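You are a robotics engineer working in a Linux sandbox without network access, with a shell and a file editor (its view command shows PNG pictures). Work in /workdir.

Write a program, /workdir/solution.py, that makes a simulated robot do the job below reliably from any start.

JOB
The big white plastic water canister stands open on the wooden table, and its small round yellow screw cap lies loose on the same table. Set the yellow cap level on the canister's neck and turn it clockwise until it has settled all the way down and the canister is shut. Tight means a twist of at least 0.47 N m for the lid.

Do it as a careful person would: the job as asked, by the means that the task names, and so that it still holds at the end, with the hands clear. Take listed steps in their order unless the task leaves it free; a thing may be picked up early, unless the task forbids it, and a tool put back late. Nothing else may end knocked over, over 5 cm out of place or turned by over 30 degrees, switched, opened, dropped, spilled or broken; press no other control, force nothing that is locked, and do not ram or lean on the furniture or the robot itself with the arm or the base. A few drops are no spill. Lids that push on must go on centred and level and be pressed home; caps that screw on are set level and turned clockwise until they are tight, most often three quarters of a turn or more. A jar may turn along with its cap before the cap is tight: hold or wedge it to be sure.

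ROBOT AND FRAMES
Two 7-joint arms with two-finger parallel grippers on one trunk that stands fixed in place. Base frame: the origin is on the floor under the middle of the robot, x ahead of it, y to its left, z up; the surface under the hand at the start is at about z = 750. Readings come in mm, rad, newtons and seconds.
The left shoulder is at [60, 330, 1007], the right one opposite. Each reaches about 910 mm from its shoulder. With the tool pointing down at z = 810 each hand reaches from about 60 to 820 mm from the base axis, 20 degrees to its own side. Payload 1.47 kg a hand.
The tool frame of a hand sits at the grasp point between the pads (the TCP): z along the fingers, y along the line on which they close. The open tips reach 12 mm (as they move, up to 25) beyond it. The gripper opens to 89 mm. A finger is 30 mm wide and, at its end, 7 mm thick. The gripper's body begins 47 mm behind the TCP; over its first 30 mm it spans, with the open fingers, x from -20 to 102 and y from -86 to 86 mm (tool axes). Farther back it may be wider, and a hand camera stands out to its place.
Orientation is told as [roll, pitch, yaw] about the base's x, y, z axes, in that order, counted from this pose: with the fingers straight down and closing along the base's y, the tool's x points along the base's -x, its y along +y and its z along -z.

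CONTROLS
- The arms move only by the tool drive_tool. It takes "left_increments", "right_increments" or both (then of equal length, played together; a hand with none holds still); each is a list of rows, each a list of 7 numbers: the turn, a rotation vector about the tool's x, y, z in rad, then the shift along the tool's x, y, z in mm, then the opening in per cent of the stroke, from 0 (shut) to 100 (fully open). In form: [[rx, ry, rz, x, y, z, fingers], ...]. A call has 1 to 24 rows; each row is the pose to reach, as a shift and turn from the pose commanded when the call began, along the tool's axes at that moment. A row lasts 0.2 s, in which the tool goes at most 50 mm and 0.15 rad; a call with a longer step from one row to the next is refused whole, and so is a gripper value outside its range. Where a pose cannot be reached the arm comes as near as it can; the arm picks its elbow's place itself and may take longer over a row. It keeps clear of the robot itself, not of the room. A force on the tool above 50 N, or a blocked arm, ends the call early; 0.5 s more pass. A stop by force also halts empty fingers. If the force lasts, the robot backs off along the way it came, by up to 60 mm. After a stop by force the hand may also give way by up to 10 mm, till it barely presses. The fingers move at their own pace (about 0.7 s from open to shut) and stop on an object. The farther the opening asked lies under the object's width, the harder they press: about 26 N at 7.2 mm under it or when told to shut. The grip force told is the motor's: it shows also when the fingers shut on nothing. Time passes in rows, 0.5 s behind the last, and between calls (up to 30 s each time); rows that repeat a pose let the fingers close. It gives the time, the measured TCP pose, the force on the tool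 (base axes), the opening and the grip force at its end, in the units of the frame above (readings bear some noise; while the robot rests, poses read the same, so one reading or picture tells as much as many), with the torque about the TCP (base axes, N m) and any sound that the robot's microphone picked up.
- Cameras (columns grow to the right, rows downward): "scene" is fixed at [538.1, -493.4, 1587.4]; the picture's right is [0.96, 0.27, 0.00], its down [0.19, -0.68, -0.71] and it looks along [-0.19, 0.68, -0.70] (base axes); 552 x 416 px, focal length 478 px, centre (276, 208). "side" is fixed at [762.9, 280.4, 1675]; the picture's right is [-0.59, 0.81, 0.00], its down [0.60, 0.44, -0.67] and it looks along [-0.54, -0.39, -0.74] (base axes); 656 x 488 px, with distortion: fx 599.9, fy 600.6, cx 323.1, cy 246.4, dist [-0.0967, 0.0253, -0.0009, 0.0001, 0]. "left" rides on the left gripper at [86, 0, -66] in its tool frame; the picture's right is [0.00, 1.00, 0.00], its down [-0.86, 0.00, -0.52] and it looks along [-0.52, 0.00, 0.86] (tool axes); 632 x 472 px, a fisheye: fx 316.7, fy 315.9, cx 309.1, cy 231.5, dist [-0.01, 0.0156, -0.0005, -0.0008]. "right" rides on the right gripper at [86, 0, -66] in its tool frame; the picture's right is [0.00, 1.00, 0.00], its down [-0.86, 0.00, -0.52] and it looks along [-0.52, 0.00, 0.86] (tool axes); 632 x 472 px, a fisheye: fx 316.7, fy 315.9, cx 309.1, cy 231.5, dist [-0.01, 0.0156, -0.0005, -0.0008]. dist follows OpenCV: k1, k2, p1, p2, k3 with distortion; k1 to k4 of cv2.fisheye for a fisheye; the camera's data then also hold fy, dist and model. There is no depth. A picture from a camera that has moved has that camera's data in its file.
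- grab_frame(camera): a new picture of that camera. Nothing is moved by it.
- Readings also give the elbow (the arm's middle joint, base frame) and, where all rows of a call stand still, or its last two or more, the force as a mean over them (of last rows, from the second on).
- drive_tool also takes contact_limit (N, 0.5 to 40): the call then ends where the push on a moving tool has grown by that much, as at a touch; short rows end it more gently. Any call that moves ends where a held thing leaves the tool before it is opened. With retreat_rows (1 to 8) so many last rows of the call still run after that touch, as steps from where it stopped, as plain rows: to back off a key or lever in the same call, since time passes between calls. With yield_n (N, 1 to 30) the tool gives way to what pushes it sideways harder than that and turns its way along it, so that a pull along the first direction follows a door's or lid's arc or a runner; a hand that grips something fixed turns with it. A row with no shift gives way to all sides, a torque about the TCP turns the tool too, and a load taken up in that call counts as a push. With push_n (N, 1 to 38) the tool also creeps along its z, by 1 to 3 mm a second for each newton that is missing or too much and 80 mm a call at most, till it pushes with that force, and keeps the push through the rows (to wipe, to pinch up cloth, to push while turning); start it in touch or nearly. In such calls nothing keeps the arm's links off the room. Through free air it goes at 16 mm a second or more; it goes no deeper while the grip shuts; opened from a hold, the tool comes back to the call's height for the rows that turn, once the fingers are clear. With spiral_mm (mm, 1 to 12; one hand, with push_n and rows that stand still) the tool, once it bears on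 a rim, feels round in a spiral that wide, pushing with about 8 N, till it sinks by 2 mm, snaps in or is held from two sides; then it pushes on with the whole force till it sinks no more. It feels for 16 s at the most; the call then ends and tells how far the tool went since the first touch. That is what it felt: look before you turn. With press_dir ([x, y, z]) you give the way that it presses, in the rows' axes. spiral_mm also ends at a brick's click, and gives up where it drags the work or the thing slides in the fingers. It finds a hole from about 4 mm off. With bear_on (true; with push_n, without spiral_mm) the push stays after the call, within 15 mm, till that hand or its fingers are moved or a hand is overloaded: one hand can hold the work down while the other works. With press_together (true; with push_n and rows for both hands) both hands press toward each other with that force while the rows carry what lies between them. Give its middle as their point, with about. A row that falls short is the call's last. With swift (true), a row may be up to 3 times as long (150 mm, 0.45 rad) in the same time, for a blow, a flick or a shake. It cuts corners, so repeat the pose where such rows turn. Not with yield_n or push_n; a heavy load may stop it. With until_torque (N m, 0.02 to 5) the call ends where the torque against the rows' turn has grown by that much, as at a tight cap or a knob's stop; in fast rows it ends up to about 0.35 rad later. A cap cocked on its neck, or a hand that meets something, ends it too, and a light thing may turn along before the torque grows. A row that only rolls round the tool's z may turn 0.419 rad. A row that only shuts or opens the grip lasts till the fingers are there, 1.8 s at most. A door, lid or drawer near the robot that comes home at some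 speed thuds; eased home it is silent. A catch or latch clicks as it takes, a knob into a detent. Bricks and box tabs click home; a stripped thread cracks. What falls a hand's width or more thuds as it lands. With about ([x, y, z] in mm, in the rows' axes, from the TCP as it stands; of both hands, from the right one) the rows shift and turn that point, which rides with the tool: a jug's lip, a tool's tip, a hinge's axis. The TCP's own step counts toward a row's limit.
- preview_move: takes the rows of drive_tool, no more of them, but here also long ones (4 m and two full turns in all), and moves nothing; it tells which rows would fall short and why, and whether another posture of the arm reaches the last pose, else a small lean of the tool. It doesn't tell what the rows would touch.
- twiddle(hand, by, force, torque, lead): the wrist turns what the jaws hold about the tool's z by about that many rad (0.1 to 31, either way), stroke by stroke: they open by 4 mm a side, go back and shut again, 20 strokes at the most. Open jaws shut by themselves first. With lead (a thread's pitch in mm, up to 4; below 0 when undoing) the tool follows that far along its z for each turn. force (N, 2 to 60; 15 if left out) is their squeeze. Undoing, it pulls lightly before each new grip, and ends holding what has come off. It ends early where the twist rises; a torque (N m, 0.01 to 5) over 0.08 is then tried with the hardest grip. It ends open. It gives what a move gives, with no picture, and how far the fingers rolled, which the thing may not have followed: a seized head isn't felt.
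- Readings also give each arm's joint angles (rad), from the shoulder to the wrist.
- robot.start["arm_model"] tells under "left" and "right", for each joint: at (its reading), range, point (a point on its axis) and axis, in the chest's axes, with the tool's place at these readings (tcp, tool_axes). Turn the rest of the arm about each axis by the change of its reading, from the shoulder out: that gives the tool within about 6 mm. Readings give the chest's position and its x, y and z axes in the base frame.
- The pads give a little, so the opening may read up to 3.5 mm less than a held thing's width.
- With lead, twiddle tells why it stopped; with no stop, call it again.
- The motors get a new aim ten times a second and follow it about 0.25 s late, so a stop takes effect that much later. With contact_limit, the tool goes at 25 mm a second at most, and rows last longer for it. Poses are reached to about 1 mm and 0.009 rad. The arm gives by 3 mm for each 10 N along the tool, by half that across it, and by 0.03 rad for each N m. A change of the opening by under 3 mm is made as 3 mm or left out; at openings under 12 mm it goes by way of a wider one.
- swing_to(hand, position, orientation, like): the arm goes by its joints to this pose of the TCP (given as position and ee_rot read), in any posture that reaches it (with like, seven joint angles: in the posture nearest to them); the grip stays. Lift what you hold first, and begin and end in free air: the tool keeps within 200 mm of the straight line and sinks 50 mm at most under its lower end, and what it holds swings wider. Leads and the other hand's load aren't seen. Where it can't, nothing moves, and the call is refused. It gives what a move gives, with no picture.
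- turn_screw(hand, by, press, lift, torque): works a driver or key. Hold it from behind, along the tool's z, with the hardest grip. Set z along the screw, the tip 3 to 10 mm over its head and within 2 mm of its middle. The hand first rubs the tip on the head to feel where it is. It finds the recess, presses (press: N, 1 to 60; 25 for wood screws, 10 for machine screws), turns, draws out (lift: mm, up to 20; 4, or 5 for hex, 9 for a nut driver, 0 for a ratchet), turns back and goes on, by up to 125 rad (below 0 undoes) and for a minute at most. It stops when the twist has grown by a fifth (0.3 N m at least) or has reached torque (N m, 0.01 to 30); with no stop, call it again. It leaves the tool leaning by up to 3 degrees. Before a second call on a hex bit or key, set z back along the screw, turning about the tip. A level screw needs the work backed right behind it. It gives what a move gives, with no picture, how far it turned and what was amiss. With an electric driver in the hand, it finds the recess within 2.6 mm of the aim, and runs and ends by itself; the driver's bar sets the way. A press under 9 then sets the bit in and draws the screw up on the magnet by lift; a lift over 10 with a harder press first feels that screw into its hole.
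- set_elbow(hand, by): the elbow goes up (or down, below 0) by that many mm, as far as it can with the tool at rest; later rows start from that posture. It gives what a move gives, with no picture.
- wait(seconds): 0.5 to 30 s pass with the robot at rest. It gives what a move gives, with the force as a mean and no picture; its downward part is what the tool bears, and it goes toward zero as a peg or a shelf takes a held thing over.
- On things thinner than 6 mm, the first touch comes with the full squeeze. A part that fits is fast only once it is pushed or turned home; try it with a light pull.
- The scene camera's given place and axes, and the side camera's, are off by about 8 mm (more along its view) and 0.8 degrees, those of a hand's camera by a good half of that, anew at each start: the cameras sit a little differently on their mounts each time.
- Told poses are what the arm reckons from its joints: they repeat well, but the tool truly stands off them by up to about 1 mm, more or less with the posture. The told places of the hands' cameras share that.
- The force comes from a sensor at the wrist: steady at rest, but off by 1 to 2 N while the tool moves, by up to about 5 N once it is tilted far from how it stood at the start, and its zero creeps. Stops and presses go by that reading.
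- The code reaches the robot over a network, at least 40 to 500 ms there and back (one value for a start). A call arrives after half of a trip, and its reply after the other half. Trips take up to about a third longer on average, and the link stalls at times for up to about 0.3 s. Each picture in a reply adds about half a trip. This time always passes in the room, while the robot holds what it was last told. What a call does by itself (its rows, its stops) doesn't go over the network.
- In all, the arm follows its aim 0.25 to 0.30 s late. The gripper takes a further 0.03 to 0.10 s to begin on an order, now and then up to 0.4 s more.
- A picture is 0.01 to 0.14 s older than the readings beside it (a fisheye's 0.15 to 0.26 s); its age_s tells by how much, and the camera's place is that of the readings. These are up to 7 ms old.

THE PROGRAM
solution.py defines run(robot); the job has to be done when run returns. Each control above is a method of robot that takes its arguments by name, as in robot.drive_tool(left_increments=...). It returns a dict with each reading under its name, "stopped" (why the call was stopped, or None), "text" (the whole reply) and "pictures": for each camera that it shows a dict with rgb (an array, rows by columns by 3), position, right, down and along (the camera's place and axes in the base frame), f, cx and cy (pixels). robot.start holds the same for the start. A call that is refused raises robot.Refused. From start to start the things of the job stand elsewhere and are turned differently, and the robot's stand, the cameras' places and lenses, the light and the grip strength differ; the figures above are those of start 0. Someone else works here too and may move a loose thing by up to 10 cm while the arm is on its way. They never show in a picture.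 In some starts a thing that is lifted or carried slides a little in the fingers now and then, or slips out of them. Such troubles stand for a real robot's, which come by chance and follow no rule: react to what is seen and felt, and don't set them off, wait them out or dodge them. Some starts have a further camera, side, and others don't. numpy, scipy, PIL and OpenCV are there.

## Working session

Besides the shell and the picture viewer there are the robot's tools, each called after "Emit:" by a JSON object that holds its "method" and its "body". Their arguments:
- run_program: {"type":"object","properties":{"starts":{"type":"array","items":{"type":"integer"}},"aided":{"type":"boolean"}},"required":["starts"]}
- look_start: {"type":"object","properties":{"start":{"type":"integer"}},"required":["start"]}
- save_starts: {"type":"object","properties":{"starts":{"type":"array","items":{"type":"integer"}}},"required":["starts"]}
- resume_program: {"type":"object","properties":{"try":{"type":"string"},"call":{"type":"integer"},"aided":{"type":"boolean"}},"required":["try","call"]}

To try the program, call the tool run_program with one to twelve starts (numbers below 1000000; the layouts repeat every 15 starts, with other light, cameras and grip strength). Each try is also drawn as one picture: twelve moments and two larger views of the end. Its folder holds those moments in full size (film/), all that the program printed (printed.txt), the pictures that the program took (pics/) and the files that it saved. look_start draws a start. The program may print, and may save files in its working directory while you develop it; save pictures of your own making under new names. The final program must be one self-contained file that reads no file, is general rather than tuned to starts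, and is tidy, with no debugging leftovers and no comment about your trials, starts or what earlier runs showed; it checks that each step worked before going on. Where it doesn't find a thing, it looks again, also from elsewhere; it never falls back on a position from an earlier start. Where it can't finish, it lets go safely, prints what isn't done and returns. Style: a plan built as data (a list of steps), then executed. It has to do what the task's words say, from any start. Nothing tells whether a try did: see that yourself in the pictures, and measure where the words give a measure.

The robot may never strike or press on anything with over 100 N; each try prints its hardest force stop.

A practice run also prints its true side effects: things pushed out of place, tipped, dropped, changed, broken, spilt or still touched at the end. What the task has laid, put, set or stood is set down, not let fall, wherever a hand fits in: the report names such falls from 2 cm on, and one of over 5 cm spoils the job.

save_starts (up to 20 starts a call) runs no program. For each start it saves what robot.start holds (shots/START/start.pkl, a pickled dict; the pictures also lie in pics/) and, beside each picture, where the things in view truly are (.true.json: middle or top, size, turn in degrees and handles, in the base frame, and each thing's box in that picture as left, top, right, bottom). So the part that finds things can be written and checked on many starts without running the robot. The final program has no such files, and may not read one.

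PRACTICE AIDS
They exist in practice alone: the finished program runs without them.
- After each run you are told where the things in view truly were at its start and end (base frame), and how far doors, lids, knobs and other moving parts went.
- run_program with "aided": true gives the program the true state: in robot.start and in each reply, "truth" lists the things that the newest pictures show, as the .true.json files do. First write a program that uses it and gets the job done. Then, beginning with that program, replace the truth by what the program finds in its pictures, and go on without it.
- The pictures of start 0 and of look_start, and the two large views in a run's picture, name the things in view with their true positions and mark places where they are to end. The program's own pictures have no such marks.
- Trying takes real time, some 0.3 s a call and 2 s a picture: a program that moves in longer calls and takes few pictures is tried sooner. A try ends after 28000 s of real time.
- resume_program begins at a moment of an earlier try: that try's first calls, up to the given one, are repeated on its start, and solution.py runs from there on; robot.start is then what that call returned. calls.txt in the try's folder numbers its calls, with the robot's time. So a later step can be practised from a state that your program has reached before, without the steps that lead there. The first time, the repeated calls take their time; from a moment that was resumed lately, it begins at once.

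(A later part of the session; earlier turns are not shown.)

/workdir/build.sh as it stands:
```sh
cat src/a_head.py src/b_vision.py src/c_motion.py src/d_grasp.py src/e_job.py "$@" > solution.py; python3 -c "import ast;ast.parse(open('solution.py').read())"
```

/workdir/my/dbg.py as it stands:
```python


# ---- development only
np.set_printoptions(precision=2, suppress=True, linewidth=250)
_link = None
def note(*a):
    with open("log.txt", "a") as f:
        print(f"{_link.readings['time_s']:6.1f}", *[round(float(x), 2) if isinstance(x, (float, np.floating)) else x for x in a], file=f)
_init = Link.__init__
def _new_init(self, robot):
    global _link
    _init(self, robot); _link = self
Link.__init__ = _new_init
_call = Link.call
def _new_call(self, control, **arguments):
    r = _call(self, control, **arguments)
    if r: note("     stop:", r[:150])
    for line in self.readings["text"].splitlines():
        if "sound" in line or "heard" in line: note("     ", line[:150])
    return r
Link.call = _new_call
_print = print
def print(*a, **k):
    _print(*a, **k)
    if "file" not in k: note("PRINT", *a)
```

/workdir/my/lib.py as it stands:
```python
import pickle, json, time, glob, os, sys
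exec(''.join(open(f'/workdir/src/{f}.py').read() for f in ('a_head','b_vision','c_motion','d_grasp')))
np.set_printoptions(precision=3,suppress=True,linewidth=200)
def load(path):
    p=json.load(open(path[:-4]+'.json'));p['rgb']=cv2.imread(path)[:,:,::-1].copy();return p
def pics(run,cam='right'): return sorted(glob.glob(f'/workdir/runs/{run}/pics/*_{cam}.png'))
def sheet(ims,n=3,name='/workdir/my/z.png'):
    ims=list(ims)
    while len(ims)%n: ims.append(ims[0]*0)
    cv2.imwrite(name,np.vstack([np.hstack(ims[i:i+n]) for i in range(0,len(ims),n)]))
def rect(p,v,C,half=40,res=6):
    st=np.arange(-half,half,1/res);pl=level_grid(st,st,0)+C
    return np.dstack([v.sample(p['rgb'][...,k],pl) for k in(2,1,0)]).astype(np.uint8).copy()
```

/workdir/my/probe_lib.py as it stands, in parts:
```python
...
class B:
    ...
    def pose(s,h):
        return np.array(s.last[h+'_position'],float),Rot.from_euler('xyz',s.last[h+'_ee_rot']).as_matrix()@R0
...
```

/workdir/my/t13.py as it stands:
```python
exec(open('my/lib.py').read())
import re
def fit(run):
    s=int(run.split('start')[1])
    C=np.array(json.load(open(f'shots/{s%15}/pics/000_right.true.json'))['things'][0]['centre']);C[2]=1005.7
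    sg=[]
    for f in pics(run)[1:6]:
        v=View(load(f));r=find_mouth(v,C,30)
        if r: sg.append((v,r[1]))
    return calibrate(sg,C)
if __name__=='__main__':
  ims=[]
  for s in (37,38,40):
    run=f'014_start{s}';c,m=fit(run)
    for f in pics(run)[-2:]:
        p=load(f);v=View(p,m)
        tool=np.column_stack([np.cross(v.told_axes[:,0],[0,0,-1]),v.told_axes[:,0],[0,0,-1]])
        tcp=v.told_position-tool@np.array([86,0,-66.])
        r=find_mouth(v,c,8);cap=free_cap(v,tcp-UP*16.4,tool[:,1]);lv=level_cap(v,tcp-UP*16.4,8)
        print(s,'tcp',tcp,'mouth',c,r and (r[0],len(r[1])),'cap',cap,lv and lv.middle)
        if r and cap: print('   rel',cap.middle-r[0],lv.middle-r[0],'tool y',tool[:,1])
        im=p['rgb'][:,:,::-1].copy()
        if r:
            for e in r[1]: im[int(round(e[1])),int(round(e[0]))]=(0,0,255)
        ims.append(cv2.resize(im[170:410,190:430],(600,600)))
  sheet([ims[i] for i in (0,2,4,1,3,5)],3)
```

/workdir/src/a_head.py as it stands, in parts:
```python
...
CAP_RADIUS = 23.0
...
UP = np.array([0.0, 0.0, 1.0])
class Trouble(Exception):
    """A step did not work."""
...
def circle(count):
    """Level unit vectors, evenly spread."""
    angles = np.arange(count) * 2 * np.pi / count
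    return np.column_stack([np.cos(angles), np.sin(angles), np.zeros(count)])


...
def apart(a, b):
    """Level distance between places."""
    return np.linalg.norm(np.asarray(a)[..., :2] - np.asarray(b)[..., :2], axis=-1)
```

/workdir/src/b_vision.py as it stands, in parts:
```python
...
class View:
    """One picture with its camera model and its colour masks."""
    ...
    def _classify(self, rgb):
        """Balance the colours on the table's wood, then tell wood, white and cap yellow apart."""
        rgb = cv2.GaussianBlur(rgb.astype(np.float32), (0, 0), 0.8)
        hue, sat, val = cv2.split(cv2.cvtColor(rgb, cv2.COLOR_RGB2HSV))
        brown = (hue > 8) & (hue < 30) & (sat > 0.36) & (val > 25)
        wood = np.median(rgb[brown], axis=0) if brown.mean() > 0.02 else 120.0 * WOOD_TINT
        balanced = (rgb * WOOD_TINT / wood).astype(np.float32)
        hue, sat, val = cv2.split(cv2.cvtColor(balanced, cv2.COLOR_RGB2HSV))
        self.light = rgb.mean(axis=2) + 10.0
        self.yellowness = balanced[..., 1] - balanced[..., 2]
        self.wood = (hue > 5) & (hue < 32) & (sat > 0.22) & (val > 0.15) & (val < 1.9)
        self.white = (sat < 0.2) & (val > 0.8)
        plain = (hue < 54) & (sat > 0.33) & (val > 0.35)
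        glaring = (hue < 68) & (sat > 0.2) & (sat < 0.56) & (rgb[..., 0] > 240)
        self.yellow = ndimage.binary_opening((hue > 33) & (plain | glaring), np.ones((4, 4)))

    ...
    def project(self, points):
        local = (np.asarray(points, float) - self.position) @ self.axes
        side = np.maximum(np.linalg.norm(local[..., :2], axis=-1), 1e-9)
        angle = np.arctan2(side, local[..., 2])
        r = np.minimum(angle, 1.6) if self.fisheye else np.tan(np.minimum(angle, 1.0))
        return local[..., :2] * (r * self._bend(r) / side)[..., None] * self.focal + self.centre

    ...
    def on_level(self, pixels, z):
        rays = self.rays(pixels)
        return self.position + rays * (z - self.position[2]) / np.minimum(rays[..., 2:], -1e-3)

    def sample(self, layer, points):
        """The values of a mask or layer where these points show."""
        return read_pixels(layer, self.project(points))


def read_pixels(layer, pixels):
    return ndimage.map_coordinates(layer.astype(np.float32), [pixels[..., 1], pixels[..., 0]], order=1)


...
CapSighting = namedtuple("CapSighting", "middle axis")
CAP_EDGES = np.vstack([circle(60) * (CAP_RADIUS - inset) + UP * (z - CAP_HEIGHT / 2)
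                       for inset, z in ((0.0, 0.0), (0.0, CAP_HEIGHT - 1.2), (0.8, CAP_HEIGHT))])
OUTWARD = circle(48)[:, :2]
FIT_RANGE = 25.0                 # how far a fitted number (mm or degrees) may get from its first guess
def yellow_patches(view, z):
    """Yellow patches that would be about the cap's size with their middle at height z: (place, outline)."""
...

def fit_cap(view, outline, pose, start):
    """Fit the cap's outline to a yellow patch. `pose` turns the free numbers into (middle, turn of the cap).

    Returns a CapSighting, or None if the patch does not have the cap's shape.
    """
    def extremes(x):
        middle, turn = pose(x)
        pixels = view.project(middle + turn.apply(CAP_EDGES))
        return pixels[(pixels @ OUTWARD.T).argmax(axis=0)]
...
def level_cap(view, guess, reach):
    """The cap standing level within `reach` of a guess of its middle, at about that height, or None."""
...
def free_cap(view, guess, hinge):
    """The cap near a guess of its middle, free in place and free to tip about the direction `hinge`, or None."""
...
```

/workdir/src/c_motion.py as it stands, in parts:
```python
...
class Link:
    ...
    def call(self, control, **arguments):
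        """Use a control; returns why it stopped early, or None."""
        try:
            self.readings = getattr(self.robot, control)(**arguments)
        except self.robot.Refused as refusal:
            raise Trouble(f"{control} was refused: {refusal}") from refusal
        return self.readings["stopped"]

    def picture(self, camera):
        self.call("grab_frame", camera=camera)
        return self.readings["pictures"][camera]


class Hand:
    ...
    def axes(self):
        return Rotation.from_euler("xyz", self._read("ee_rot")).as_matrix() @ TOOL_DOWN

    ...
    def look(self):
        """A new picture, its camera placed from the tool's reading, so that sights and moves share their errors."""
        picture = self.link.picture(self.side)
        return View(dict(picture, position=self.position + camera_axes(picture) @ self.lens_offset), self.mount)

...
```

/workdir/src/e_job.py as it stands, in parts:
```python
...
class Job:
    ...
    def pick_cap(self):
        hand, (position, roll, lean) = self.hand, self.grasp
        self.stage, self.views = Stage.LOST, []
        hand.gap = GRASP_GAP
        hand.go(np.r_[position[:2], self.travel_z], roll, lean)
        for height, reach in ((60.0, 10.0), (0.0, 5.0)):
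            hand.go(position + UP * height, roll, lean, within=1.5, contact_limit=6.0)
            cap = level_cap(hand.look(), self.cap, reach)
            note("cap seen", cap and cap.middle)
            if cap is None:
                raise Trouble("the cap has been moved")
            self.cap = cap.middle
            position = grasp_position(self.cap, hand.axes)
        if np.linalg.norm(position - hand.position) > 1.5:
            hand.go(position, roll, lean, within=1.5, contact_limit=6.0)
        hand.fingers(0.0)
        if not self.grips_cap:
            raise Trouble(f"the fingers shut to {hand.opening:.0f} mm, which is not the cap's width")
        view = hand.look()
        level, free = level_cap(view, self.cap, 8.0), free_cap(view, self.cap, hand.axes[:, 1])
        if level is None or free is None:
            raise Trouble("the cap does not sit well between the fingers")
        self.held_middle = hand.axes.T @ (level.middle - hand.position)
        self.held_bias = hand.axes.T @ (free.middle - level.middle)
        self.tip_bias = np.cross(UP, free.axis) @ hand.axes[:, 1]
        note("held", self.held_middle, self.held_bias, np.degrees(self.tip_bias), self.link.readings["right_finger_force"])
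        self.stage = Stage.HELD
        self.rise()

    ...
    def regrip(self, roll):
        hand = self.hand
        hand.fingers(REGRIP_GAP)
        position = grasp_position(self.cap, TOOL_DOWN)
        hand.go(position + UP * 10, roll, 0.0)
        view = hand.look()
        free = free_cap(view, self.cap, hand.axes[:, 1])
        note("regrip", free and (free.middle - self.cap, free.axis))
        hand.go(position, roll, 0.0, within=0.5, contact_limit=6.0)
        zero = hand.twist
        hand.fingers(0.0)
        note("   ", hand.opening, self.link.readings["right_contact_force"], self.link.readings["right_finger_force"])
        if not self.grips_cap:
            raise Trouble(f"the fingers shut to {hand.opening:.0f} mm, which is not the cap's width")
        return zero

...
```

Emit:
{"method": "run_program", "body": {"starts": [5,37,38,40,43,44,45,46,47,48,49,50]}}

```text
start 5: the program crashed; ended at 8 s after 3 calls; force stops 0; side effects: none; picture: runs/016_start5/film.png
truly, at the start (base frame, mm): deionised water jug middle [456.0, 142.0, 884.0], turned -180.0 degrees
truly, at the end (base frame, mm): deionised water jug middle [456.0, 142.0, 884.0], turned -180.0 degrees; lid middle [460.0, 30.0, 761.0], turned -90.0 degrees; shoe stacker middle [591.0, -195.0, 824.0], turned -92.0 degrees
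Traceback (most recent call last):
  File "solution.py", line 812, in run
    step.action(job)
    ~~~~~~~~~~~^^^^^
  File "solution.py", line 633, in find_canister
    view = self.view_mouth(*FAR_VIEW)
  File "solution.py", line 602, in view_mouth
    return self.hand.look()
           ~~~~~~~~~~~~~~^^
  File "solution.py", line 420, in look
    return View(dict(picture, position=self.position + camera_axes(picture) @ self.lens_offset), self.mount)
                                       ^^^^^^^^^^^^^
  File "solution.py", line 363, in position
    return self._read("position")
           ~~~~~~~~~~^^^^^^^^^^^^
  File "solution.py", line 359, in _read
    return np.array(self.link.readings[f"{self.side}_{name}"], float)
                    ~~~~~~~~~~~~~~~~~~^^^^^^^^^^^^^^^^^^^^^^^
KeyError: 'right_position'

start 37: the program crashed; ended at 8 s after 3 calls; force stops 0; side effects: none; picture: runs/016_start37/film.png
truly, at the start (base frame, mm): deionised water jug middle [512.0, 95.0, 884.0], turned 143.0 degrees
truly, at the end (base frame, mm): deionised water jug middle [512.0, 95.0, 884.0], turned 143.0 degrees; lid middle [510.0, -70.0, 761.0], turned -90.0 degrees; unlaced sneaker middle [731.0, 214.0, 814.0], turned 112.0 degrees
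Traceback (most recent call last):
  File "solution.py", line 812, in run
    step.action(job)
    ~~~~~~~~~~~^^^^^
  File "solution.py", line 633, in find_canister
    view = self.view_mouth(*FAR_VIEW)
  File "solution.py", line 602, in view_mouth
    return self.hand.look()
           ~~~~~~~~~~~~~~^^
  File "solution.py", line 420, in look
    return View(dict(picture, position=self.position + camera_axes(picture) @ self.lens_offset), self.mount)
                                       ^^^^^^^^^^^^^
  File "solution.py", line 363, in position
    return self._read("position")
           ~~~~~~~~~~^^^^^^^^^^^^
  File "solution.py", line 359, in _read
    return np.array(self.link.readings[f"{self.side}_{name}"], float)
                    ~~~~~~~~~~~~~~~~~~^^^^^^^^^^^^^^^^^^^^^^^
KeyError: 'right_position'

start 38: the program crashed; ended at 9 s after 3 calls; force stops 0; side effects: none; picture: runs/016_start38/film.png
truly, at the start (base frame, mm): deionised water jug middle [548.0, 56.0, 884.0], turned -94.0 degrees
truly, at the end (base frame, mm): deionised water jug middle [548.0, 56.0, 884.0], turned -94.0 degrees; lid middle [560.0, -170.0, 761.0], turned -90.0 degrees; unlaced sneaker middle [781.0, 114.0, 814.0], turned 112.0 degrees
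Traceback (most recent call last):
  File "solution.py", line 812, in run
    step.action(job)
    ~~~~~~~~~~~^^^^^
  File "solution.py", line 633, in find_canister
    view = self.view_mouth(*FAR_VIEW)
  File "solution.py", line 602, in view_mouth
    return self.hand.look()
           ~~~~~~~~~~~~~~^^
  File "solution.py", line 420, in look
    return View(dict(picture, position=self.position + camera_axes(picture) @ self.lens_offset), self.mount)
                                       ^^^^^^^^^^^^^
  File "solution.py", line 363, in position
    return self._read("position")
           ~~~~~~~~~~^^^^^^^^^^^^
  File "solution.py", line 359, in _read
    return np.array(self.link.readings[f"{self.side}_{name}"], float)
                    ~~~~~~~~~~~~~~~~~~^^^^^^^^^^^^^^^^^^^^^^^
KeyError: 'right_position'

start 40: the program crashed; ended at 9 s after 3 calls; force stops 0; side effects: none; picture: runs/016_start40/film.png
truly, at the start (base frame, mm): deionised water jug middle [464.0, 33.0, 884.0], turned 76.0 degrees
truly, at the end (base frame, mm): deionised water jug middle [464.0, 33.0, 884.0], turned 76.0 degrees; lid middle [460.0, -170.0, 761.0], turned -90.0 degrees; unlaced sneaker middle [681.0, 114.0, 814.0], turned 112.0 degrees
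Traceback (most recent call last):
  File "solution.py", line 812, in run
    step.action(job)
    ~~~~~~~~~~~^^^^^
  File "solution.py", line 633, in find_canister
    view = self.view_mouth(*FAR_VIEW)
  File "solution.py", line 602, in view_mouth
    return self.hand.look()
           ~~~~~~~~~~~~~~^^
  File "solution.py", line 420, in look
    return View(dict(picture, position=self.position + camera_axes(picture) @ self.lens_offset), self.mount)
                                       ^^^^^^^^^^^^^
  File "solution.py", line 363, in position
    return self._read("position")
           ~~~~~~~~~~^^^^^^^^^^^^
  File "solution.py", line 359, in _read
    return np.array(self.link.readings[f"{self.side}_{name}"], float)
                    ~~~~~~~~~~~~~~~~~~^^^^^^^^^^^^^^^^^^^^^^^
KeyError: 'right_position'

start 43: the program crashed; ended at 9 s after 3 calls; force stops 0; side effects: none; picture: runs/016_start43/film.png
truly, at the start (base frame, mm): deionised water jug middle [474.0, 42.0, 884.0], turned 95.0 degrees
truly, at the end (base frame, mm): deionised water jug middle [474.0, 42.0, 884.0], turned 95.0 degrees; lid middle [460.0, -120.0, 761.0], turned -90.0 degrees
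Traceback (most recent call last):
  File "solution.py", line 812, in run
    step.action(job)
    ~~~~~~~~~~~^^^^^
  File "solution.py", line 633, in find_canister
    view = self.view_mouth(*FAR_VIEW)
  File "solution.py", line 602, in view_mouth
    return self.hand.look()
           ~~~~~~~~~~~~~~^^
  File "solution.py", line 420, in look
    return View(dict(picture, position=self.position + camera_axes(picture) @ self.lens_offset), self.mount)
                                       ^^^^^^^^^^^^^
  File "solution.py", line 363, in position
    return self._read("position")
           ~~~~~~~~~~^^^^^^^^^^^^
  File "solution.py", line 359, in _read
    return np.array(self.link.readings[f"{self.side}_{name}"], float)
                    ~~~~~~~~~~~~~~~~~~^^^^^^^^^^^^^^^^^^^^^^^
KeyError: 'right_position'

start 44: the program crashed; ended at 9 s after 3 calls; force stops 0; side effects: none; picture: runs/016_start44/film.png
truly, at the start (base frame, mm): deionised water jug middle [497.0, 108.0, 884.0], turned -58.0 degrees
truly, at the end (base frame, mm): deionised water jug middle [497.0, 108.0, 884.0], turned -58.0 degrees; lid middle [510.0, -120.0, 761.0], turned -90.0 degrees; unlaced sneaker middle [731.0, 164.0, 814.0], turned 112.0 degrees
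Traceback (most recent call last):
  File "solution.py", line 812, in run
    step.action(job)
    ~~~~~~~~~~~^^^^^
  File "solution.py", line 633, in find_canister
    view = self.view_mouth(*FAR_VIEW)
  File "solution.py", line 602, in view_mouth
    return self.hand.look()
           ~~~~~~~~~~~~~~^^
  File "solution.py", line 420, in look
    return View(dict(picture, position=self.position + camera_axes(picture) @ self.lens_offset), self.mount)
                                       ^^^^^^^^^^^^^
  File "solution.py", line 363, in position
    return self._read("position")
           ~~~~~~~~~~^^^^^^^^^^^^
  File "solution.py", line 359, in _read
    return np.array(self.link.readings[f"{self.side}_{name}"], float)
                    ~~~~~~~~~~~~~~~~~~^^^^^^^^^^^^^^^^^^^^^^^
KeyError: 'right_position'

start 45: the program crashed; ended at 8 s after 3 calls; force stops 0; side effects: none; picture: runs/016_start45/film.png
truly, at the start (base frame, mm): deionised water jug middle [493.0, 84.0, 884.0], turned 61.0 degrees
truly, at the end (base frame, mm): deionised water jug middle [493.0, 84.0, 884.0], turned 61.0 degrees; lid middle [510.0, -120.0, 761.0], turned -90.0 degrees
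Traceback (most recent call last):
  File "solution.py", line 812, in run
    step.action(job)
    ~~~~~~~~~~~^^^^^
  File "solution.py", line 633, in find_canister
    view = self.view_mouth(*FAR_VIEW)
  File "solution.py", line 602, in view_mouth
    return self.hand.look()
           ~~~~~~~~~~~~~~^^
  File "solution.py", line 420, in look
    return View(dict(picture, position=self.position + camera_axes(picture) @ self.lens_offset), self.mount)
                                       ^^^^^^^^^^^^^
  File "solution.py", line 363, in position
    return self._read("position")
           ~~~~~~~~~~^^^^^^^^^^^^
  File "solution.py", line 359, in _read
    return np.array(self.link.readings[f"{self.side}_{name}"], float)
                    ~~~~~~~~~~~~~~~~~~^^^^^^^^^^^^^^^^^^^^^^^
KeyError: 'right_position'

start 46: the program crashed; ended at 8 s after 3 calls; force stops 0; side effects: none; picture: runs/016_start46/film.png
truly, at the start (base frame, mm): deionised water jug middle [498.0, 49.0, 884.0], turned -94.0 degrees
truly, at the end (base frame, mm): deionised water jug middle [498.0, 49.0, 884.0], turned -94.0 degrees; lid middle [460.0, -120.0, 761.0], turned -90.0 degrees; unlaced sneaker middle [681.0, 164.0, 814.0], turned 112.0 degrees
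Traceback (most recent call last):
  File "solution.py", line 812, in run
    step.action(job)
    ~~~~~~~~~~~^^^^^
  File "solution.py", line 633, in find_canister
    view = self.view_mouth(*FAR_VIEW)
  File "solution.py", line 602, in view_mouth
    return self.hand.look()
           ~~~~~~~~~~~~~~^^
  File "solution.py", line 420, in look
    return View(dict(picture, position=self.position + camera_axes(picture) @ self.lens_offset), self.mount)
                                       ^^^^^^^^^^^^^
  File "solution.py", line 363, in position
    return self._read("position")
           ~~~~~~~~~~^^^^^^^^^^^^
  File "solution.py", line 359, in _read
    return np.array(self.link.readings[f"{self.side}_{name}"], float)
                    ~~~~~~~~~~~~~~~~~~^^^^^^^^^^^^^^^^^^^^^^^
KeyError: 'right_position'

start 47: the program crashed; ended at 8 s after 3 calls; force stops 0; side effects: none; picture: runs/016_start47/film.png
truly, at the start (base frame, mm): deionised water jug middle [514.0, 57.0, 884.0], turned -106.0 degrees
truly, at the end (base frame, mm): deionised water jug middle [514.0, 57.0, 884.0], turned -106.0 degrees; lid middle [510.0, -170.0, 761.0], turned -90.0 degrees; unlaced sneaker middle [731.0, 114.0, 814.0], turned 112.0 degrees
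Traceback (most recent call last):
  File "solution.py", line 812, in run
    step.action(job)
    ~~~~~~~~~~~^^^^^
  File "solution.py", line 633, in find_canister
    view = self.view_mouth(*FAR_VIEW)
  File "solution.py", line 602, in view_mouth
    return self.hand.look()
           ~~~~~~~~~~~~~~^^
  File "solution.py", line 420, in look
    return View(dict(picture, position=self.position + camera_axes(picture) @ self.lens_offset), self.mount)
                                       ^^^^^^^^^^^^^
  File "solution.py", line 363, in position
    return self._read("position")
           ~~~~~~~~~~^^^^^^^^^^^^
  File "solution.py", line 359, in _read
    return np.array(self.link.readings[f"{self.side}_{name}"], float)
                    ~~~~~~~~~~~~~~~~~~^^^^^^^^^^^^^^^^^^^^^^^
KeyError: 'right_position'

start 48: the program crashed; ended at 7 s after 3 calls; force stops 0; side effects: none; picture: runs/016_start48/film.png
truly, at the start (base frame, mm): deionised water jug middle [496.0, 87.0, 884.0], turned 34.0 degrees
truly, at the end (base frame, mm): deionised water jug middle [496.0, 87.0, 884.0], turned 34.0 degrees; lid middle [510.0, -120.0, 761.0], turned -90.0 degrees
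Traceback (most recent call last):
  File "solution.py", line 812, in run
    step.action(job)
    ~~~~~~~~~~~^^^^^
  File "solution.py", line 633, in find_canister
    view = self.view_mouth(*FAR_VIEW)
  File "solution.py", line 602, in view_mouth
    return self.hand.look()
           ~~~~~~~~~~~~~~^^
  File "solution.py", line 420, in look
    return View(dict(picture, position=self.position + camera_axes(picture) @ self.lens_offset), self.mount)
                                       ^^^^^^^^^^^^^
  File "solution.py", line 363, in position
    return self._read("position")
           ~~~~~~~~~~^^^^^^^^^^^^
  File "solution.py", line 359, in _read
    return np.array(self.link.readings[f"{self.side}_{name}"], float)
                    ~~~~~~~~~~~~~~~~~~^^^^^^^^^^^^^^^^^^^^^^^
KeyError: 'right_position'

start 49: the program crashed; ended at 8 s after 3 calls; force stops 0; side effects: none; picture: runs/016_start49/film.png
truly, at the start (base frame, mm): deionised water jug middle [510.0, 83.0, 884.0], turned 16.0 degrees
truly, at the end (base frame, mm): deionised water jug middle [510.0, 83.0, 884.0], turned 16.0 degrees; lid middle [510.0, -170.0, 761.0], turned -90.0 degrees; unlaced sneaker middle [731.0, 114.0, 814.0], turned 112.0 degrees
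Traceback (most recent call last):
  File "solution.py", line 812, in run
    step.action(job)
    ~~~~~~~~~~~^^^^^
  File "solution.py", line 633, in find_canister
    view = self.view_mouth(*FAR_VIEW)
  File "solution.py", line 602, in view_mouth
    return self.hand.look()
           ~~~~~~~~~~~~~~^^
  File "solution.py", line 420, in look
    return View(dict(picture, position=self.position + camera_axes(picture) @ self.lens_offset), self.mount)
                                       ^^^^^^^^^^^^^
  File "solution.py", line 363, in position
    return self._read("position")
           ~~~~~~~~~~^^^^^^^^^^^^
  File "solution.py", line 359, in _read
    return np.array(self.link.readings[f"{self.side}_{name}"], float)
                    ~~~~~~~~~~~~~~~~~~^^^^^^^^^^^^^^^^^^^^^^^
KeyError: 'right_position'

start 50: the program crashed; ended at 7 s after 3 calls; force stops 0; side effects: none; picture: runs/016_start50/film.png
truly, at the start (base frame, mm): deionised water jug middle [456.0, 142.0, 884.0], turned -180.0 degrees
truly, at the end (base frame, mm): deionised water jug middle [456.0, 142.0, 884.0], turned -180.0 degrees; lid middle [460.0, 30.0, 761.0], turned -90.0 degrees; shoe stacker middle [591.0, -195.0, 824.0], turned -92.0 degrees
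Traceback (most recent call last):
  File "solution.py", line 812, in run
    step.action(job)
    ~~~~~~~~~~~^^^^^
  File "solution.py", line 633, in find_canister
    view = self.view_mouth(*FAR_VIEW)
  File "solution.py", line 602, in view_mouth
    return self.hand.look()
           ~~~~~~~~~~~~~~^^
  File "solution.py", line 420, in look
    return View(dict(picture, position=self.position + camera_axes(picture) @ self.lens_offset), self.mount)
                                       ^^^^^^^^^^^^^
  File "solution.py", line 363, in position
    return self._read("position")
           ~~~~~~~~~~^^^^^^^^^^^^
  File "solution.py", line 359, in _read
    return np.array(self.link.readings[f"{self.side}_{name}"], float)
                    ~~~~~~~~~~~~~~~~~~^^^^^^^^^^^^^^^^^^^^^^^
KeyError: 'right_position'
```

```bash
cd /workdir && python3 - <<'E'
s=open('src/c_motion.py').read()
s=s.replace('''        self.call("grab_frame", camera=camera)
        return self.readings["pictures"][camera]
''','''        return self.robot.grab_frame(camera=camera)["pictures"][camera]
''')
open('src/c_motion.py','w').write(s)
E
sh build.sh my/dbg.py
```

```text
(no output)
```

Emit:
{"method": "run_program", "body": {"starts": [5]}}

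```text
start 5: the program ran to its end; ended at 172 s after 65 calls; force stops 0; side effects: water can/cap is still touched; picture: runs/017_start5/film.png
truly, at the start (base frame, mm): deionised water jug middle [456.0, 142.0, 884.0], turned -180.0 degrees
truly, at the end (base frame, mm): deionised water jug middle [456.0, 142.0, 884.0], turned -180.0 degrees; lid middle [459.0, 30.0, 761.0], turned -90.0 degrees; microfibre cloth middle [670.0, -47.0, 762.0], its own corners [[602.0, -101.0, 757.0], [682.0, 15.0, 768.0], [786.0, -24.0, 752.0], [646.0, 41.0, 768.0]], 44% lying open; laced sneaker middle [582.0, -193.0, 805.0], turned 6.0 degrees; shoe stacker middle [591.0, -195.0, 824.0], turned -92.0 degrees; horsehair brush middle [748.0, 130.0, 771.0], turned -44.0 degrees; unlaced sneaker middle [681.0, 314.0, 814.0], turned 112.0 degrees; tin lid middle [530.0, -385.0, 767.0], turned -80.0 degrees; polish tin middle [530.0, -385.0, 759.0], turned -80.0 degrees; foam polishing pad middle [625.0, -365.0, 764.0]
truly, parts that move: small spray bottle trigger turns from 0 (shut) to 20 (open) degrees: -0 at the start, -0 to -0 on the way, -0 at the end
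Could not pick the cap up: the cap does not sit well between the fingers.
Could not pick the cap up: the cap does not sit well between the fingers.
Could not pick the cap up: the cap does not sit well between the fingers.
Could not pick the cap up: the cap does not sit well between the fingers.
Not done: pick the cap up, set the cap on the neck, screw the cap down, tighten the cap, take the hands away.
```

```bash
cd /workdir && cat runs/017_start5/log.txt | cut -c1-220
```

```text
   7.5 far view [ 470.   150.  1005.7] [ 458.36  141.42 1005.7 ]
  27.3 mouth [ 456.    142.11 1006.18] mount [-3.21  1.64 10.23  0.01  0.   -0.  ] 5
  33.7 overhead [459.08  29.23 761.23] CapSighting(middle=array([461.19,  30.63, 761.23]), axis=array([0., 0., 1.]))
  33.7 grasp Grasp(position=array([461.58,  23.29, 781.39]), roll=np.float64(-2.25), lean=0.35)
  50.0 cap seen [459.69  30.31 761.23]
  54.4 cap seen [460.06  30.12 761.23]
  57.0 PRINT Could not pick the cap up: the cap does not sit well between the fingers.
  71.4 overhead [462.66  31.88 761.23] CapSighting(middle=array([461.36,  30.83, 761.23]), axis=array([0., 0., 1.]))
  71.4 grasp Grasp(position=array([461.75,  23.49, 781.39]), roll=np.float64(-2.25), lean=0.35)
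  87.8 cap seen [459.78  30.39 761.23]
  92.2 cap seen [459.85  30.25 761.23]
  94.9 PRINT Could not pick the cap up: the cap does not sit well between the fingers.
 109.3 overhead [462.01  31.98 761.23] CapSighting(middle=array([460.87,  30.76, 761.23]), axis=array([0., 0., 1.]))
 109.3 grasp Grasp(position=array([461.27,  23.42, 781.39]), roll=np.float64(-2.25), lean=0.35)
 125.8 cap seen [459.4   30.35 761.23]
 130.2 cap seen [459.57  30.32 761.23]
 133.0 PRINT Could not pick the cap up: the cap does not sit well between the fingers.
 147.7 overhead [462.49  29.36 761.23] CapSighting(middle=array([460.47,  30.95, 761.23]), axis=array([0., 0., 1.]))
 147.7 grasp Grasp(position=array([460.87,  23.6 , 781.39]), roll=np.float64(-2.25), lean=0.35)
 164.1 cap seen [459.28  30.31 761.23]
 168.5 cap seen [459.51  30.84 761.23]
 171.4 PRINT Could not pick the cap up: the cap does not sit well between the fingers.
 171.4 PRINT Not done: pick the cap up, set the cap on the neck, screw the cap down, tighten the cap, take the hands away.
```

```bash
cd /workdir && cat > my/t15.py <<'E'
exec(open('my/t13.py').read().split("if __name__")[0])
def debug_fit(p,v,guess):
    pt=sorted(yellow_patches(v,guess[2]),key=lambda q:apart(q[0],guess))
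    print([q[0] for q in pt],level_cap(v,guess,8),free_cap(v,guess,v.told_axes[:,0]))
    K=3;c=v.project(guess).astype(int)-110
    im=cv2.resize(np.clip(p['rgb'][c[1]:c[1]+220,c[0]:c[0]+220,::-1]*1.6,0,255).astype(np.uint8),None,fx=K,fy=K,interpolation=cv2.INTER_CUBIC)
    cs,_=cv2.findContours(v.yellow.astype(np.uint8),cv2.RETR_EXTERNAL,cv2.CHAIN_APPROX_NONE)
    for o in cs: cv2.polylines(im,[((o[:,0]-c+.5)*K).astype(np.int32)],True,(0,255,0),1)
    return im
run='017_start5';c,m=fit(run)
ims=[]
for i in (9,14):
    f=pics(run)[i];p=load(f);v=View(p,m);g=np.array([459.1,31.7,761.5])
    ims.append(debug_fit(p,v,g))
sheet(ims,2)
E
python3 my/t15.py
```

```text
[array([457.486,  26.989, 761.5  ])] CapSighting(middle=array([458.685,  30.517, 761.5  ]), axis=array([0., 0., 1.])) None
[array([457.659,  27.13 , 761.5  ])] CapSighting(middle=array([458.791,  30.862, 761.5  ]), axis=array([0., 0., 1.])) None
```

View /workdir/my/z.png

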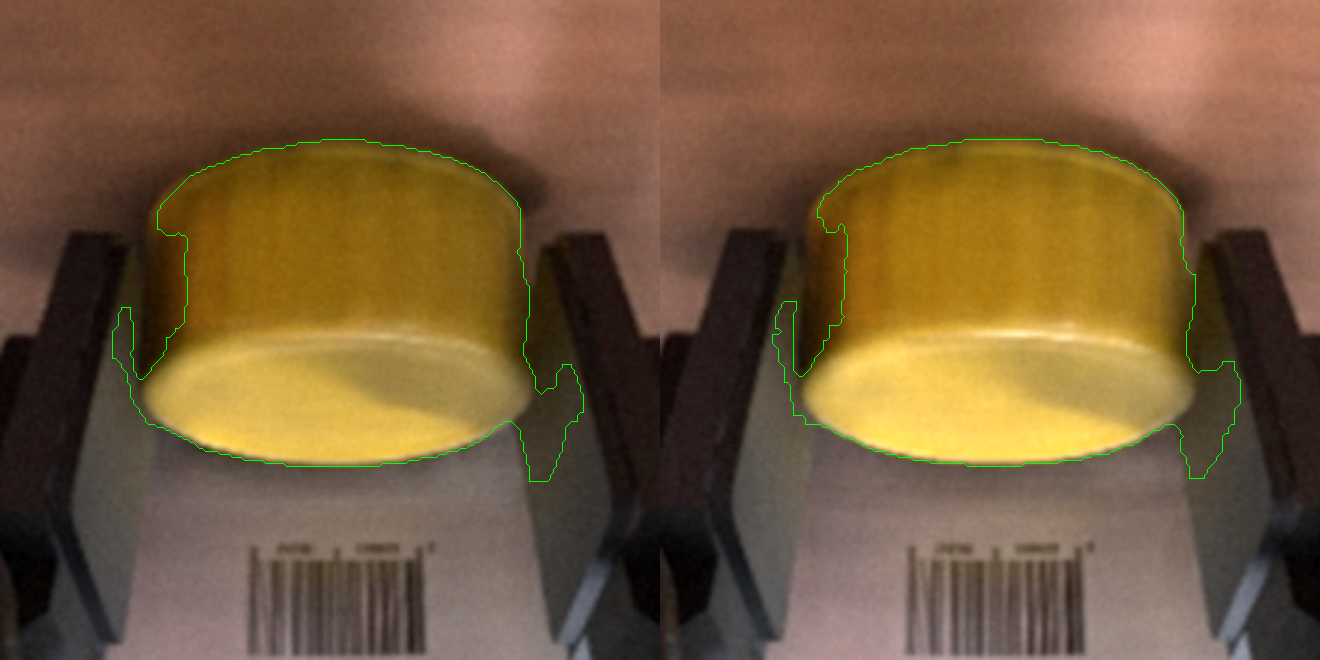

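```bash
cd /workdir && python3 - <<'E'
s=open('src/b_vision.py').read()
s=s.replace("plain = (hue < 54) & (sat > 0.33) & (val > 0.35)","plain = (hue < 54) & (sat > 0.33) & (self.yellowness > 0.2)")
a=s.index('def fit_cap');
s=s[:a]+'''def fit_cap(view, pose, start, outline):
    """Fit the cap's shape to the edge of the yellow. `pose` turns the free numbers into (middle, axis).

    The fit begins both at `start` and at what best fills a patch's `outline`. Returns (CapSighting, the share of
    its edge that the picture bears out).
    """
    def extremes(x):
        middle, axis = pose(x)
        pixels = view.project(middle + Rotation.align_vectors([axis], [UP])[0].apply(CAP_EDGES))
        return pixels[(pixels @ OUTWARD.T).argmax(axis=0)]

    def solve(x, reach, use):
        return least_squares(lambda x: ((extremes(x) * OUTWARD).sum(axis=1) - reach)[use], x,
                             bounds=(start - FIT_RANGE, start + FIT_RANGE), loss="soft_l1", f_scale=0.5)

    def follow_edge(x):
        for span in (6.0, 3.0):
            spokes = extremes(x)[:, None] + OUTWARD[:, None] * np.arange(-span, span + 0.1, 0.2)[:, None]
            fall = (read_pixels(view.yellowness, spokes - OUTWARD[:, None])
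                    - read_pixels(view.yellowness, spokes + OUTWARD[:, None]))
            clear = fall.max(axis=1) > 0.07
            if clear.sum() < len(OUTWARD) / 2:
                return CapSighting(*pose(x)), 0.0
            edge = spokes[np.arange(len(OUTWARD)), fall.argmax(axis=1)]
            fit = solve(x, (edge * OUTWARD).sum(axis=1), clear)
            x = fit.x
        cap = CapSighting(*pose(x))
        slack = 0.8 + 0.6 * view.focal[0] / np.linalg.norm(cap.middle - view.position)
        return cap, np.sum(np.exp(-0.5 * (fit.fun / slack) ** 2)) / len(OUTWARD)

    filled = solve(start, (outline @ OUTWARD.T).max(axis=0) + 0.5, slice(None)).x
    return max(follow_edge(start), follow_edge(filled), key=lambda result: result[1])


def best_cap(view, guess, reach, pose, start):
    """The best fit among the yellow patches within `reach` of a guess, or None if none has the cap's shape."""
    fits = [fit_cap(view, pose, start(place), outline) for place, outline in yellow_patches(view, guess[2])
            if apart(place, guess) < reach + CAP_RADIUS]
    fits = [(cap, share) for cap, share in fits if share > 0.6 and apart(cap.middle, guess) < reach]
    return max(fits, key=lambda fit: fit[1])[0] if fits else None


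def level_cap(view, guess, reach):
    """The cap standing level within `reach` of a guess of its middle, at that height, or None."""
    return best_cap(view, guess, reach, lambda xy: (np.r_[xy, guess[2]], UP),
                    lambda place: (guess if reach < FIT_RANGE else place)[:2])


def free_cap(view, guess, hinge):
    """The cap near a guess of its middle, free in place and free to tip about the direction `hinge`, or None."""
    return best_cap(view, guess, FIT_RANGE,
                    lambda x: (x[:3], Rotation.from_rotvec(hinge * x[3], degrees=True).apply(UP)),
                    lambda _: np.r_[guess, 0.0])
'''
open('src/b_vision.py','w').write(s)
E
cat > my/t17.py <<'E'
exec(open('my/t13.py').read().split("if __name__")[0])
rng=np.random.default_rng(1)
shares=[]
_f=fit_cap
def fit_cap(*a):
    r=_f(*a);shares.append(r[1]);return r
for d in sorted(glob.glob('runs/014_*')+glob.glob('runs/017_*')):
    run=d[5:];c,m=fit(run);s=int(run.split('start')[1])
    LID={0:(510,-120),1:(460,-120),2:(510,-170),3:(510,-120),4:(510,-170),5:(460,30),6:(460,-70),7:(510,-70),8:(560,-170),9:(560,-170),10:(460,-170),11:(460,-120),12:(460,-170),13:(460,-120),14:(510,-120)}[s%15]
    out=[];t0=time.time()
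    for f in pics(run)[6:15]:
        p=load(f);v=View(p,m)
        tool=v.told_axes@np.array([[0,-.856,-.517],[1,0,0],[0,-.517,.856]]).T
        tcp=v.told_position-tool@np.array([86,0,-66.])
        cands=[np.r_[LID,761],np.r_[c[:2],1012],tcp+tool[:,2]*16.4]
        sc=[v.sample(v.yellow,g+circle(16)*18).mean() for g in cands];g=cands[int(np.argmax(sc))]
        shares.clear()
        lv=level_cap(v,g,10);sl=max(shares,default=0)
        if np.linalg.norm(g-v.position)>250: out.append(f'L{sl:.2f}');continue
        shares.clear()
        rs=[free_cap(v,g+rng.uniform(-7,7,3)*(k>0),tool[:,1]) for k in range(3)]
        ok=[r for r in rs if r]
        sp=np.ptp([r.middle for r in ok],axis=0).max() if ok else -1
        tip=np.degrees(np.cross(UP,ok[0].axis)@tool[:,1]) if ok else 99
        out.append(f'L{sl:.2f}/F{min(shares,default=0):.2f} {len(ok)} {sp:.1f} {tip:.0f}')
    print(s,' | '.join(out),round(time.time()-t0))
E
python3 my/t17.py
```

```text
31 L0.99 | L0.97/F0.98 3 0.2 2 | L0.87/F0.97 3 0.1 0 | L0.78/F0.84 3 0.1 1 | L0.72/F0.82 3 0.0 1 | L0.81/F0.82 3 0.0 2 | L0.72/F0.95 3 0.0 -0 | L0.91/F0.98 3 0.0 1 1
32 L0.98 | L0.98/F0.98 3 0.0 1 | L0.81/F0.97 3 0.3 0 | L0.74/F0.85 3 0.2 -1 | L0.74/F0.89 3 0.0 1 | L0.83/F0.82 3 0.1 1 | L0.77/F0.97 3 0.0 -0 | L0.90/F0.98 3 0.0 0 1
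33 L0.98 | L0.92/F0.98 3 0.1 1 | L0.71/F0.96 3 0.1 1 | L0.62/F0.85 3 0.0 1 | L0.75/F0.79 3 0.2 0 | L0.77/F0.86 3 0.0 1 | L0.68/F0.95 3 0.2 -1 | L0.70/F0.97 3 1.1 0 1
34 L0.98 | L0.98/F0.98 3 1.1 2 | L0.87/F0.98 3 0.0 1 | L0.74/F0.85 3 0.8 0 | L0.93/F0.96 3 0.0 1 | L0.95/F0.97 3 0.5 1 | L0.73/F0.93 3 0.1 -0 | L0.86/F0.96 3 0.0 -0 1
36 L0.98 | L0.98/F0.98 3 0.2 2 | L0.93/F0.97 3 0.0 1 | L0.85/F0.85 3 0.0 1 | L0.77/F0.82 3 0.0 1 | L0.88/F0.87 3 0.0 1 | L0.85/F0.97 3 0.1 1 | L0.93/F0.97 3 0.0 1 1
37 L0.98 | L0.96/F0.98 3 0.1 2 | L0.75/F0.97 3 0.0 0 | L0.67/F0.88 3 0.4 0 | L0.67/F0.71 3 0.0 0 | L0.38/F0.70 3 0.0 0 1
38 L0.97 | L0.95/F0.98 3 0.3 0 | L0.71/F0.95 3 0.0 1 | L0.69/F0.86 3 0.1 -0 | L0.66/F0.84 3 0.1 0 | L0.34/F0.80 3 0.0 1 1
39 L0.98 | L0.98/F0.98 3 0.3 2 | L0.91/F0.96 3 0.0 1 | L0.81/F0.87 3 0.2 1 | L0.82/F0.86 3 0.0 1 | L0.97/F0.97 3 0.1 1 | L0.72/F0.95 3 0.4 0 | L0.88/F0.98 3 0.0 0 1
40 L0.98 | L0.93/F0.98 3 0.2 2 | L0.96/F0.97 3 0.0 0 | L0.85/F0.89 3 0.0 1 | L0.78/F0.80 3 0.0 1 | L0.00/F0.77 3 0.0 0 1
41 L0.98 | L0.97/F0.99 3 0.0 2 | L0.85/F0.97 3 0.1 1 | L0.79/F0.93 3 0.7 0 | L0.64/F0.73 3 1.1 2 | L0.74/F0.74 3 0.1 2 | L0.74/F0.96 3 0.0 -0 | L0.86/F0.98 3 0.0 0 1
42 L0.98 | L0.98/F0.98 3 0.1 2 | L0.96/F0.98 3 0.2 0 | L0.95/F0.97 3 0.0 0 | L0.74/F0.76 3 0.2 0 | L0.85/F0.87 3 0.5 1 | L0.86/F0.96 3 0.0 -1 | L0.94/F0.91 3 0.5 1 1
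5 L0.99 | L0.93/F0.97 3 0.5 1 | L0.93/F0.93 3 0.1 0 | L0.93/F0.93 3 0.0 0 0
5 L0.99 | L0.98/F0.98 3 0.3 0 | L0.00/F0.94 3 0.0 0 | L0.00/F0.85 3 0.0 1 | L0.87 | L0.99 | L0.97/F0.98 3 0.0 1 | L0.00/F0.93 3 0.0 1 | L0.00/F0.85 3 0.0 1 1
```

```bash
cd /workdir && python3 - <<'E'
s=open('src/b_vision.py').read()
s=s.replace('''    def sample(self, layer''','''    def along_sight(self, point, z):
        """The place at height z that shows where this point does."""
        return self.on_level(self.project(point), z)

    def sample(self, layer''')
open('src/b_vision.py','w').write(s)
s=open('src/e_job.py').read()
s=s.replace('''            cap = level_cap(hand.look(), self.cap, reach)
            note("cap seen", cap and cap.middle)
            if cap is None:
                raise Trouble("the cap has been moved")
            self.cap = cap.middle
''','''            view = hand.look()
            cap = free_cap(view, self.cap, hand.axes[:, 1])
            note("cap seen", cap and (cap.middle, view.along_sight(cap.middle, self.cap[2]), cap.axis))
            if cap is None or apart(view.along_sight(cap.middle, self.cap[2]), self.cap) > reach:
                raise Trouble("the cap has been moved")
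            self.cap = view.along_sight(cap.middle, self.cap[2])
''')
s=s.replace('''        level, free = level_cap(view, self.cap, 8.0), free_cap(view, self.cap, hand.axes[:, 1])
        if level is None or free is None:
            raise Trouble("the cap does not sit well between the fingers")
        self.held_middle = hand.axes.T @ (level.middle - hand.position)
        self.held_bias = hand.axes.T @ (free.middle - level.middle)
''','''        free = free_cap(view, self.cap, hand.axes[:, 1])
        if free is None:
            raise Trouble("the cap does not sit well between the fingers")
        middle = view.along_sight(free.middle, self.cap[2])
        self.held_middle = hand.axes.T @ (middle - hand.position)
        self.held_bias = hand.axes.T @ (free.middle - middle)
''')
open('src/e_job.py','w').write(s)
E
sh build.sh my/dbg.py
```

```text
(no output)
```

Emit:
{"method": "run_program", "body": {"starts": [5]}}

```text
start 5: the program ran to its end; ended at 133 s after 57 calls; force stops 0; side effects: none; picture: runs/018_start5/film.png
truly, at the start (base frame, mm): deionised water jug middle [456.0, 142.0, 884.0], turned -180.0 degrees
truly, at the end (base frame, mm): deionised water jug middle [456.0, 142.0, 884.0], turned -180.0 degrees; lid middle [456.0, 142.0, 1011.0], turned -74.0 degrees; small spray bottle trigger middle [475.0, -515.0, 930.0], turned to -0.0 degrees (shut 0.0, open 20.0)
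truly, parts that move: small spray bottle trigger turns from 0 (shut) to 20 (open) degrees: -0 at the start, -0 to -0 on the way, -0 at the end
```

```bash
cd /workdir && cat runs/018_start5/log.txt | cut -c1-220
```

```text
   7.5 far view [ 470.   150.  1005.7] [ 458.44  142.11 1005.7 ]
  27.1 mouth [ 455.84  142.31 1007.94] mount [-3.79  2.83  7.93  0.01  0.01 -0.  ] 5
  33.6 overhead [459.73  28.13 762.99] CapSighting(middle=array([461.98,  30.49, 762.99]), axis=array([0., 0., 1.]))
  33.6 grasp Grasp(position=array([462.36,  23.14, 783.15]), roll=np.float64(-2.25), lean=0.35)
  50.0 cap seen (array([459.81,  28.79, 763.6 ]), array([459.76,  29.37, 762.99]), array([-0.  ,  0.03,  1.  ]))
  54.4 cap seen (array([460.07,  30.29, 762.31]), array([460.15,  28.86, 762.99]), array([-0.  ,  0.01,  1.  ]))
  57.2 held [ 0.45 -0.   21.69] [-0.69  0.02  0.72] 1.0 27.8
  71.6 in hand [ 0.43  0.22 21.94] 0.35 mouth (array([-0.37, -0.24,  0.  ]), 58)
  78.9      stop: stopped in row 12 (right hand): the force on the tool changed by as much as was asked; the commanded pose now lies on the row's line, as far along as 
  78.9 seated [ -0.69   0.01 -15.8 ] [0.0, 1.6, 0.6]
  78.9    in hand [ 0.36 -0.07 22.03] 0.04 depth 15.78
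  82.9 regrip (array([ 0.99,  0.03, -0.72]), array([-0.01, -0.  ,  1.  ]))
  90.4     47.2 [-0.7, -0.3, 0.2] 27.7
  96.1 stroke 2.4 [ 0.26 -0.01 16.28] [-0.6, -0.9, 4.7] 0.05
 101.3      stop: stopped in row 22 (right hand): the torque grew by the amount asked; the commanded pose is now the measured one
 101.3 stroke 4.36 [ 0.06 -0.31 16.28] [0.1, 0.2, 1.2] -0.26
 104.9 regrip (array([0.26, 0.03, 0.41]), array([-0.02,  0.01,  1.  ]))
 109.3     46.9 [0.3, 0.3, 0.3] 27.9
 123.7 twists [0.27 0.37 0.44 0.49 0.54 0.56 0.63 0.67]
 127.3 end (array([ 0.43, -0.33,  1.14]), array([-0.01,  0.01,  1.  ])) [0.   0.   4.27]
```

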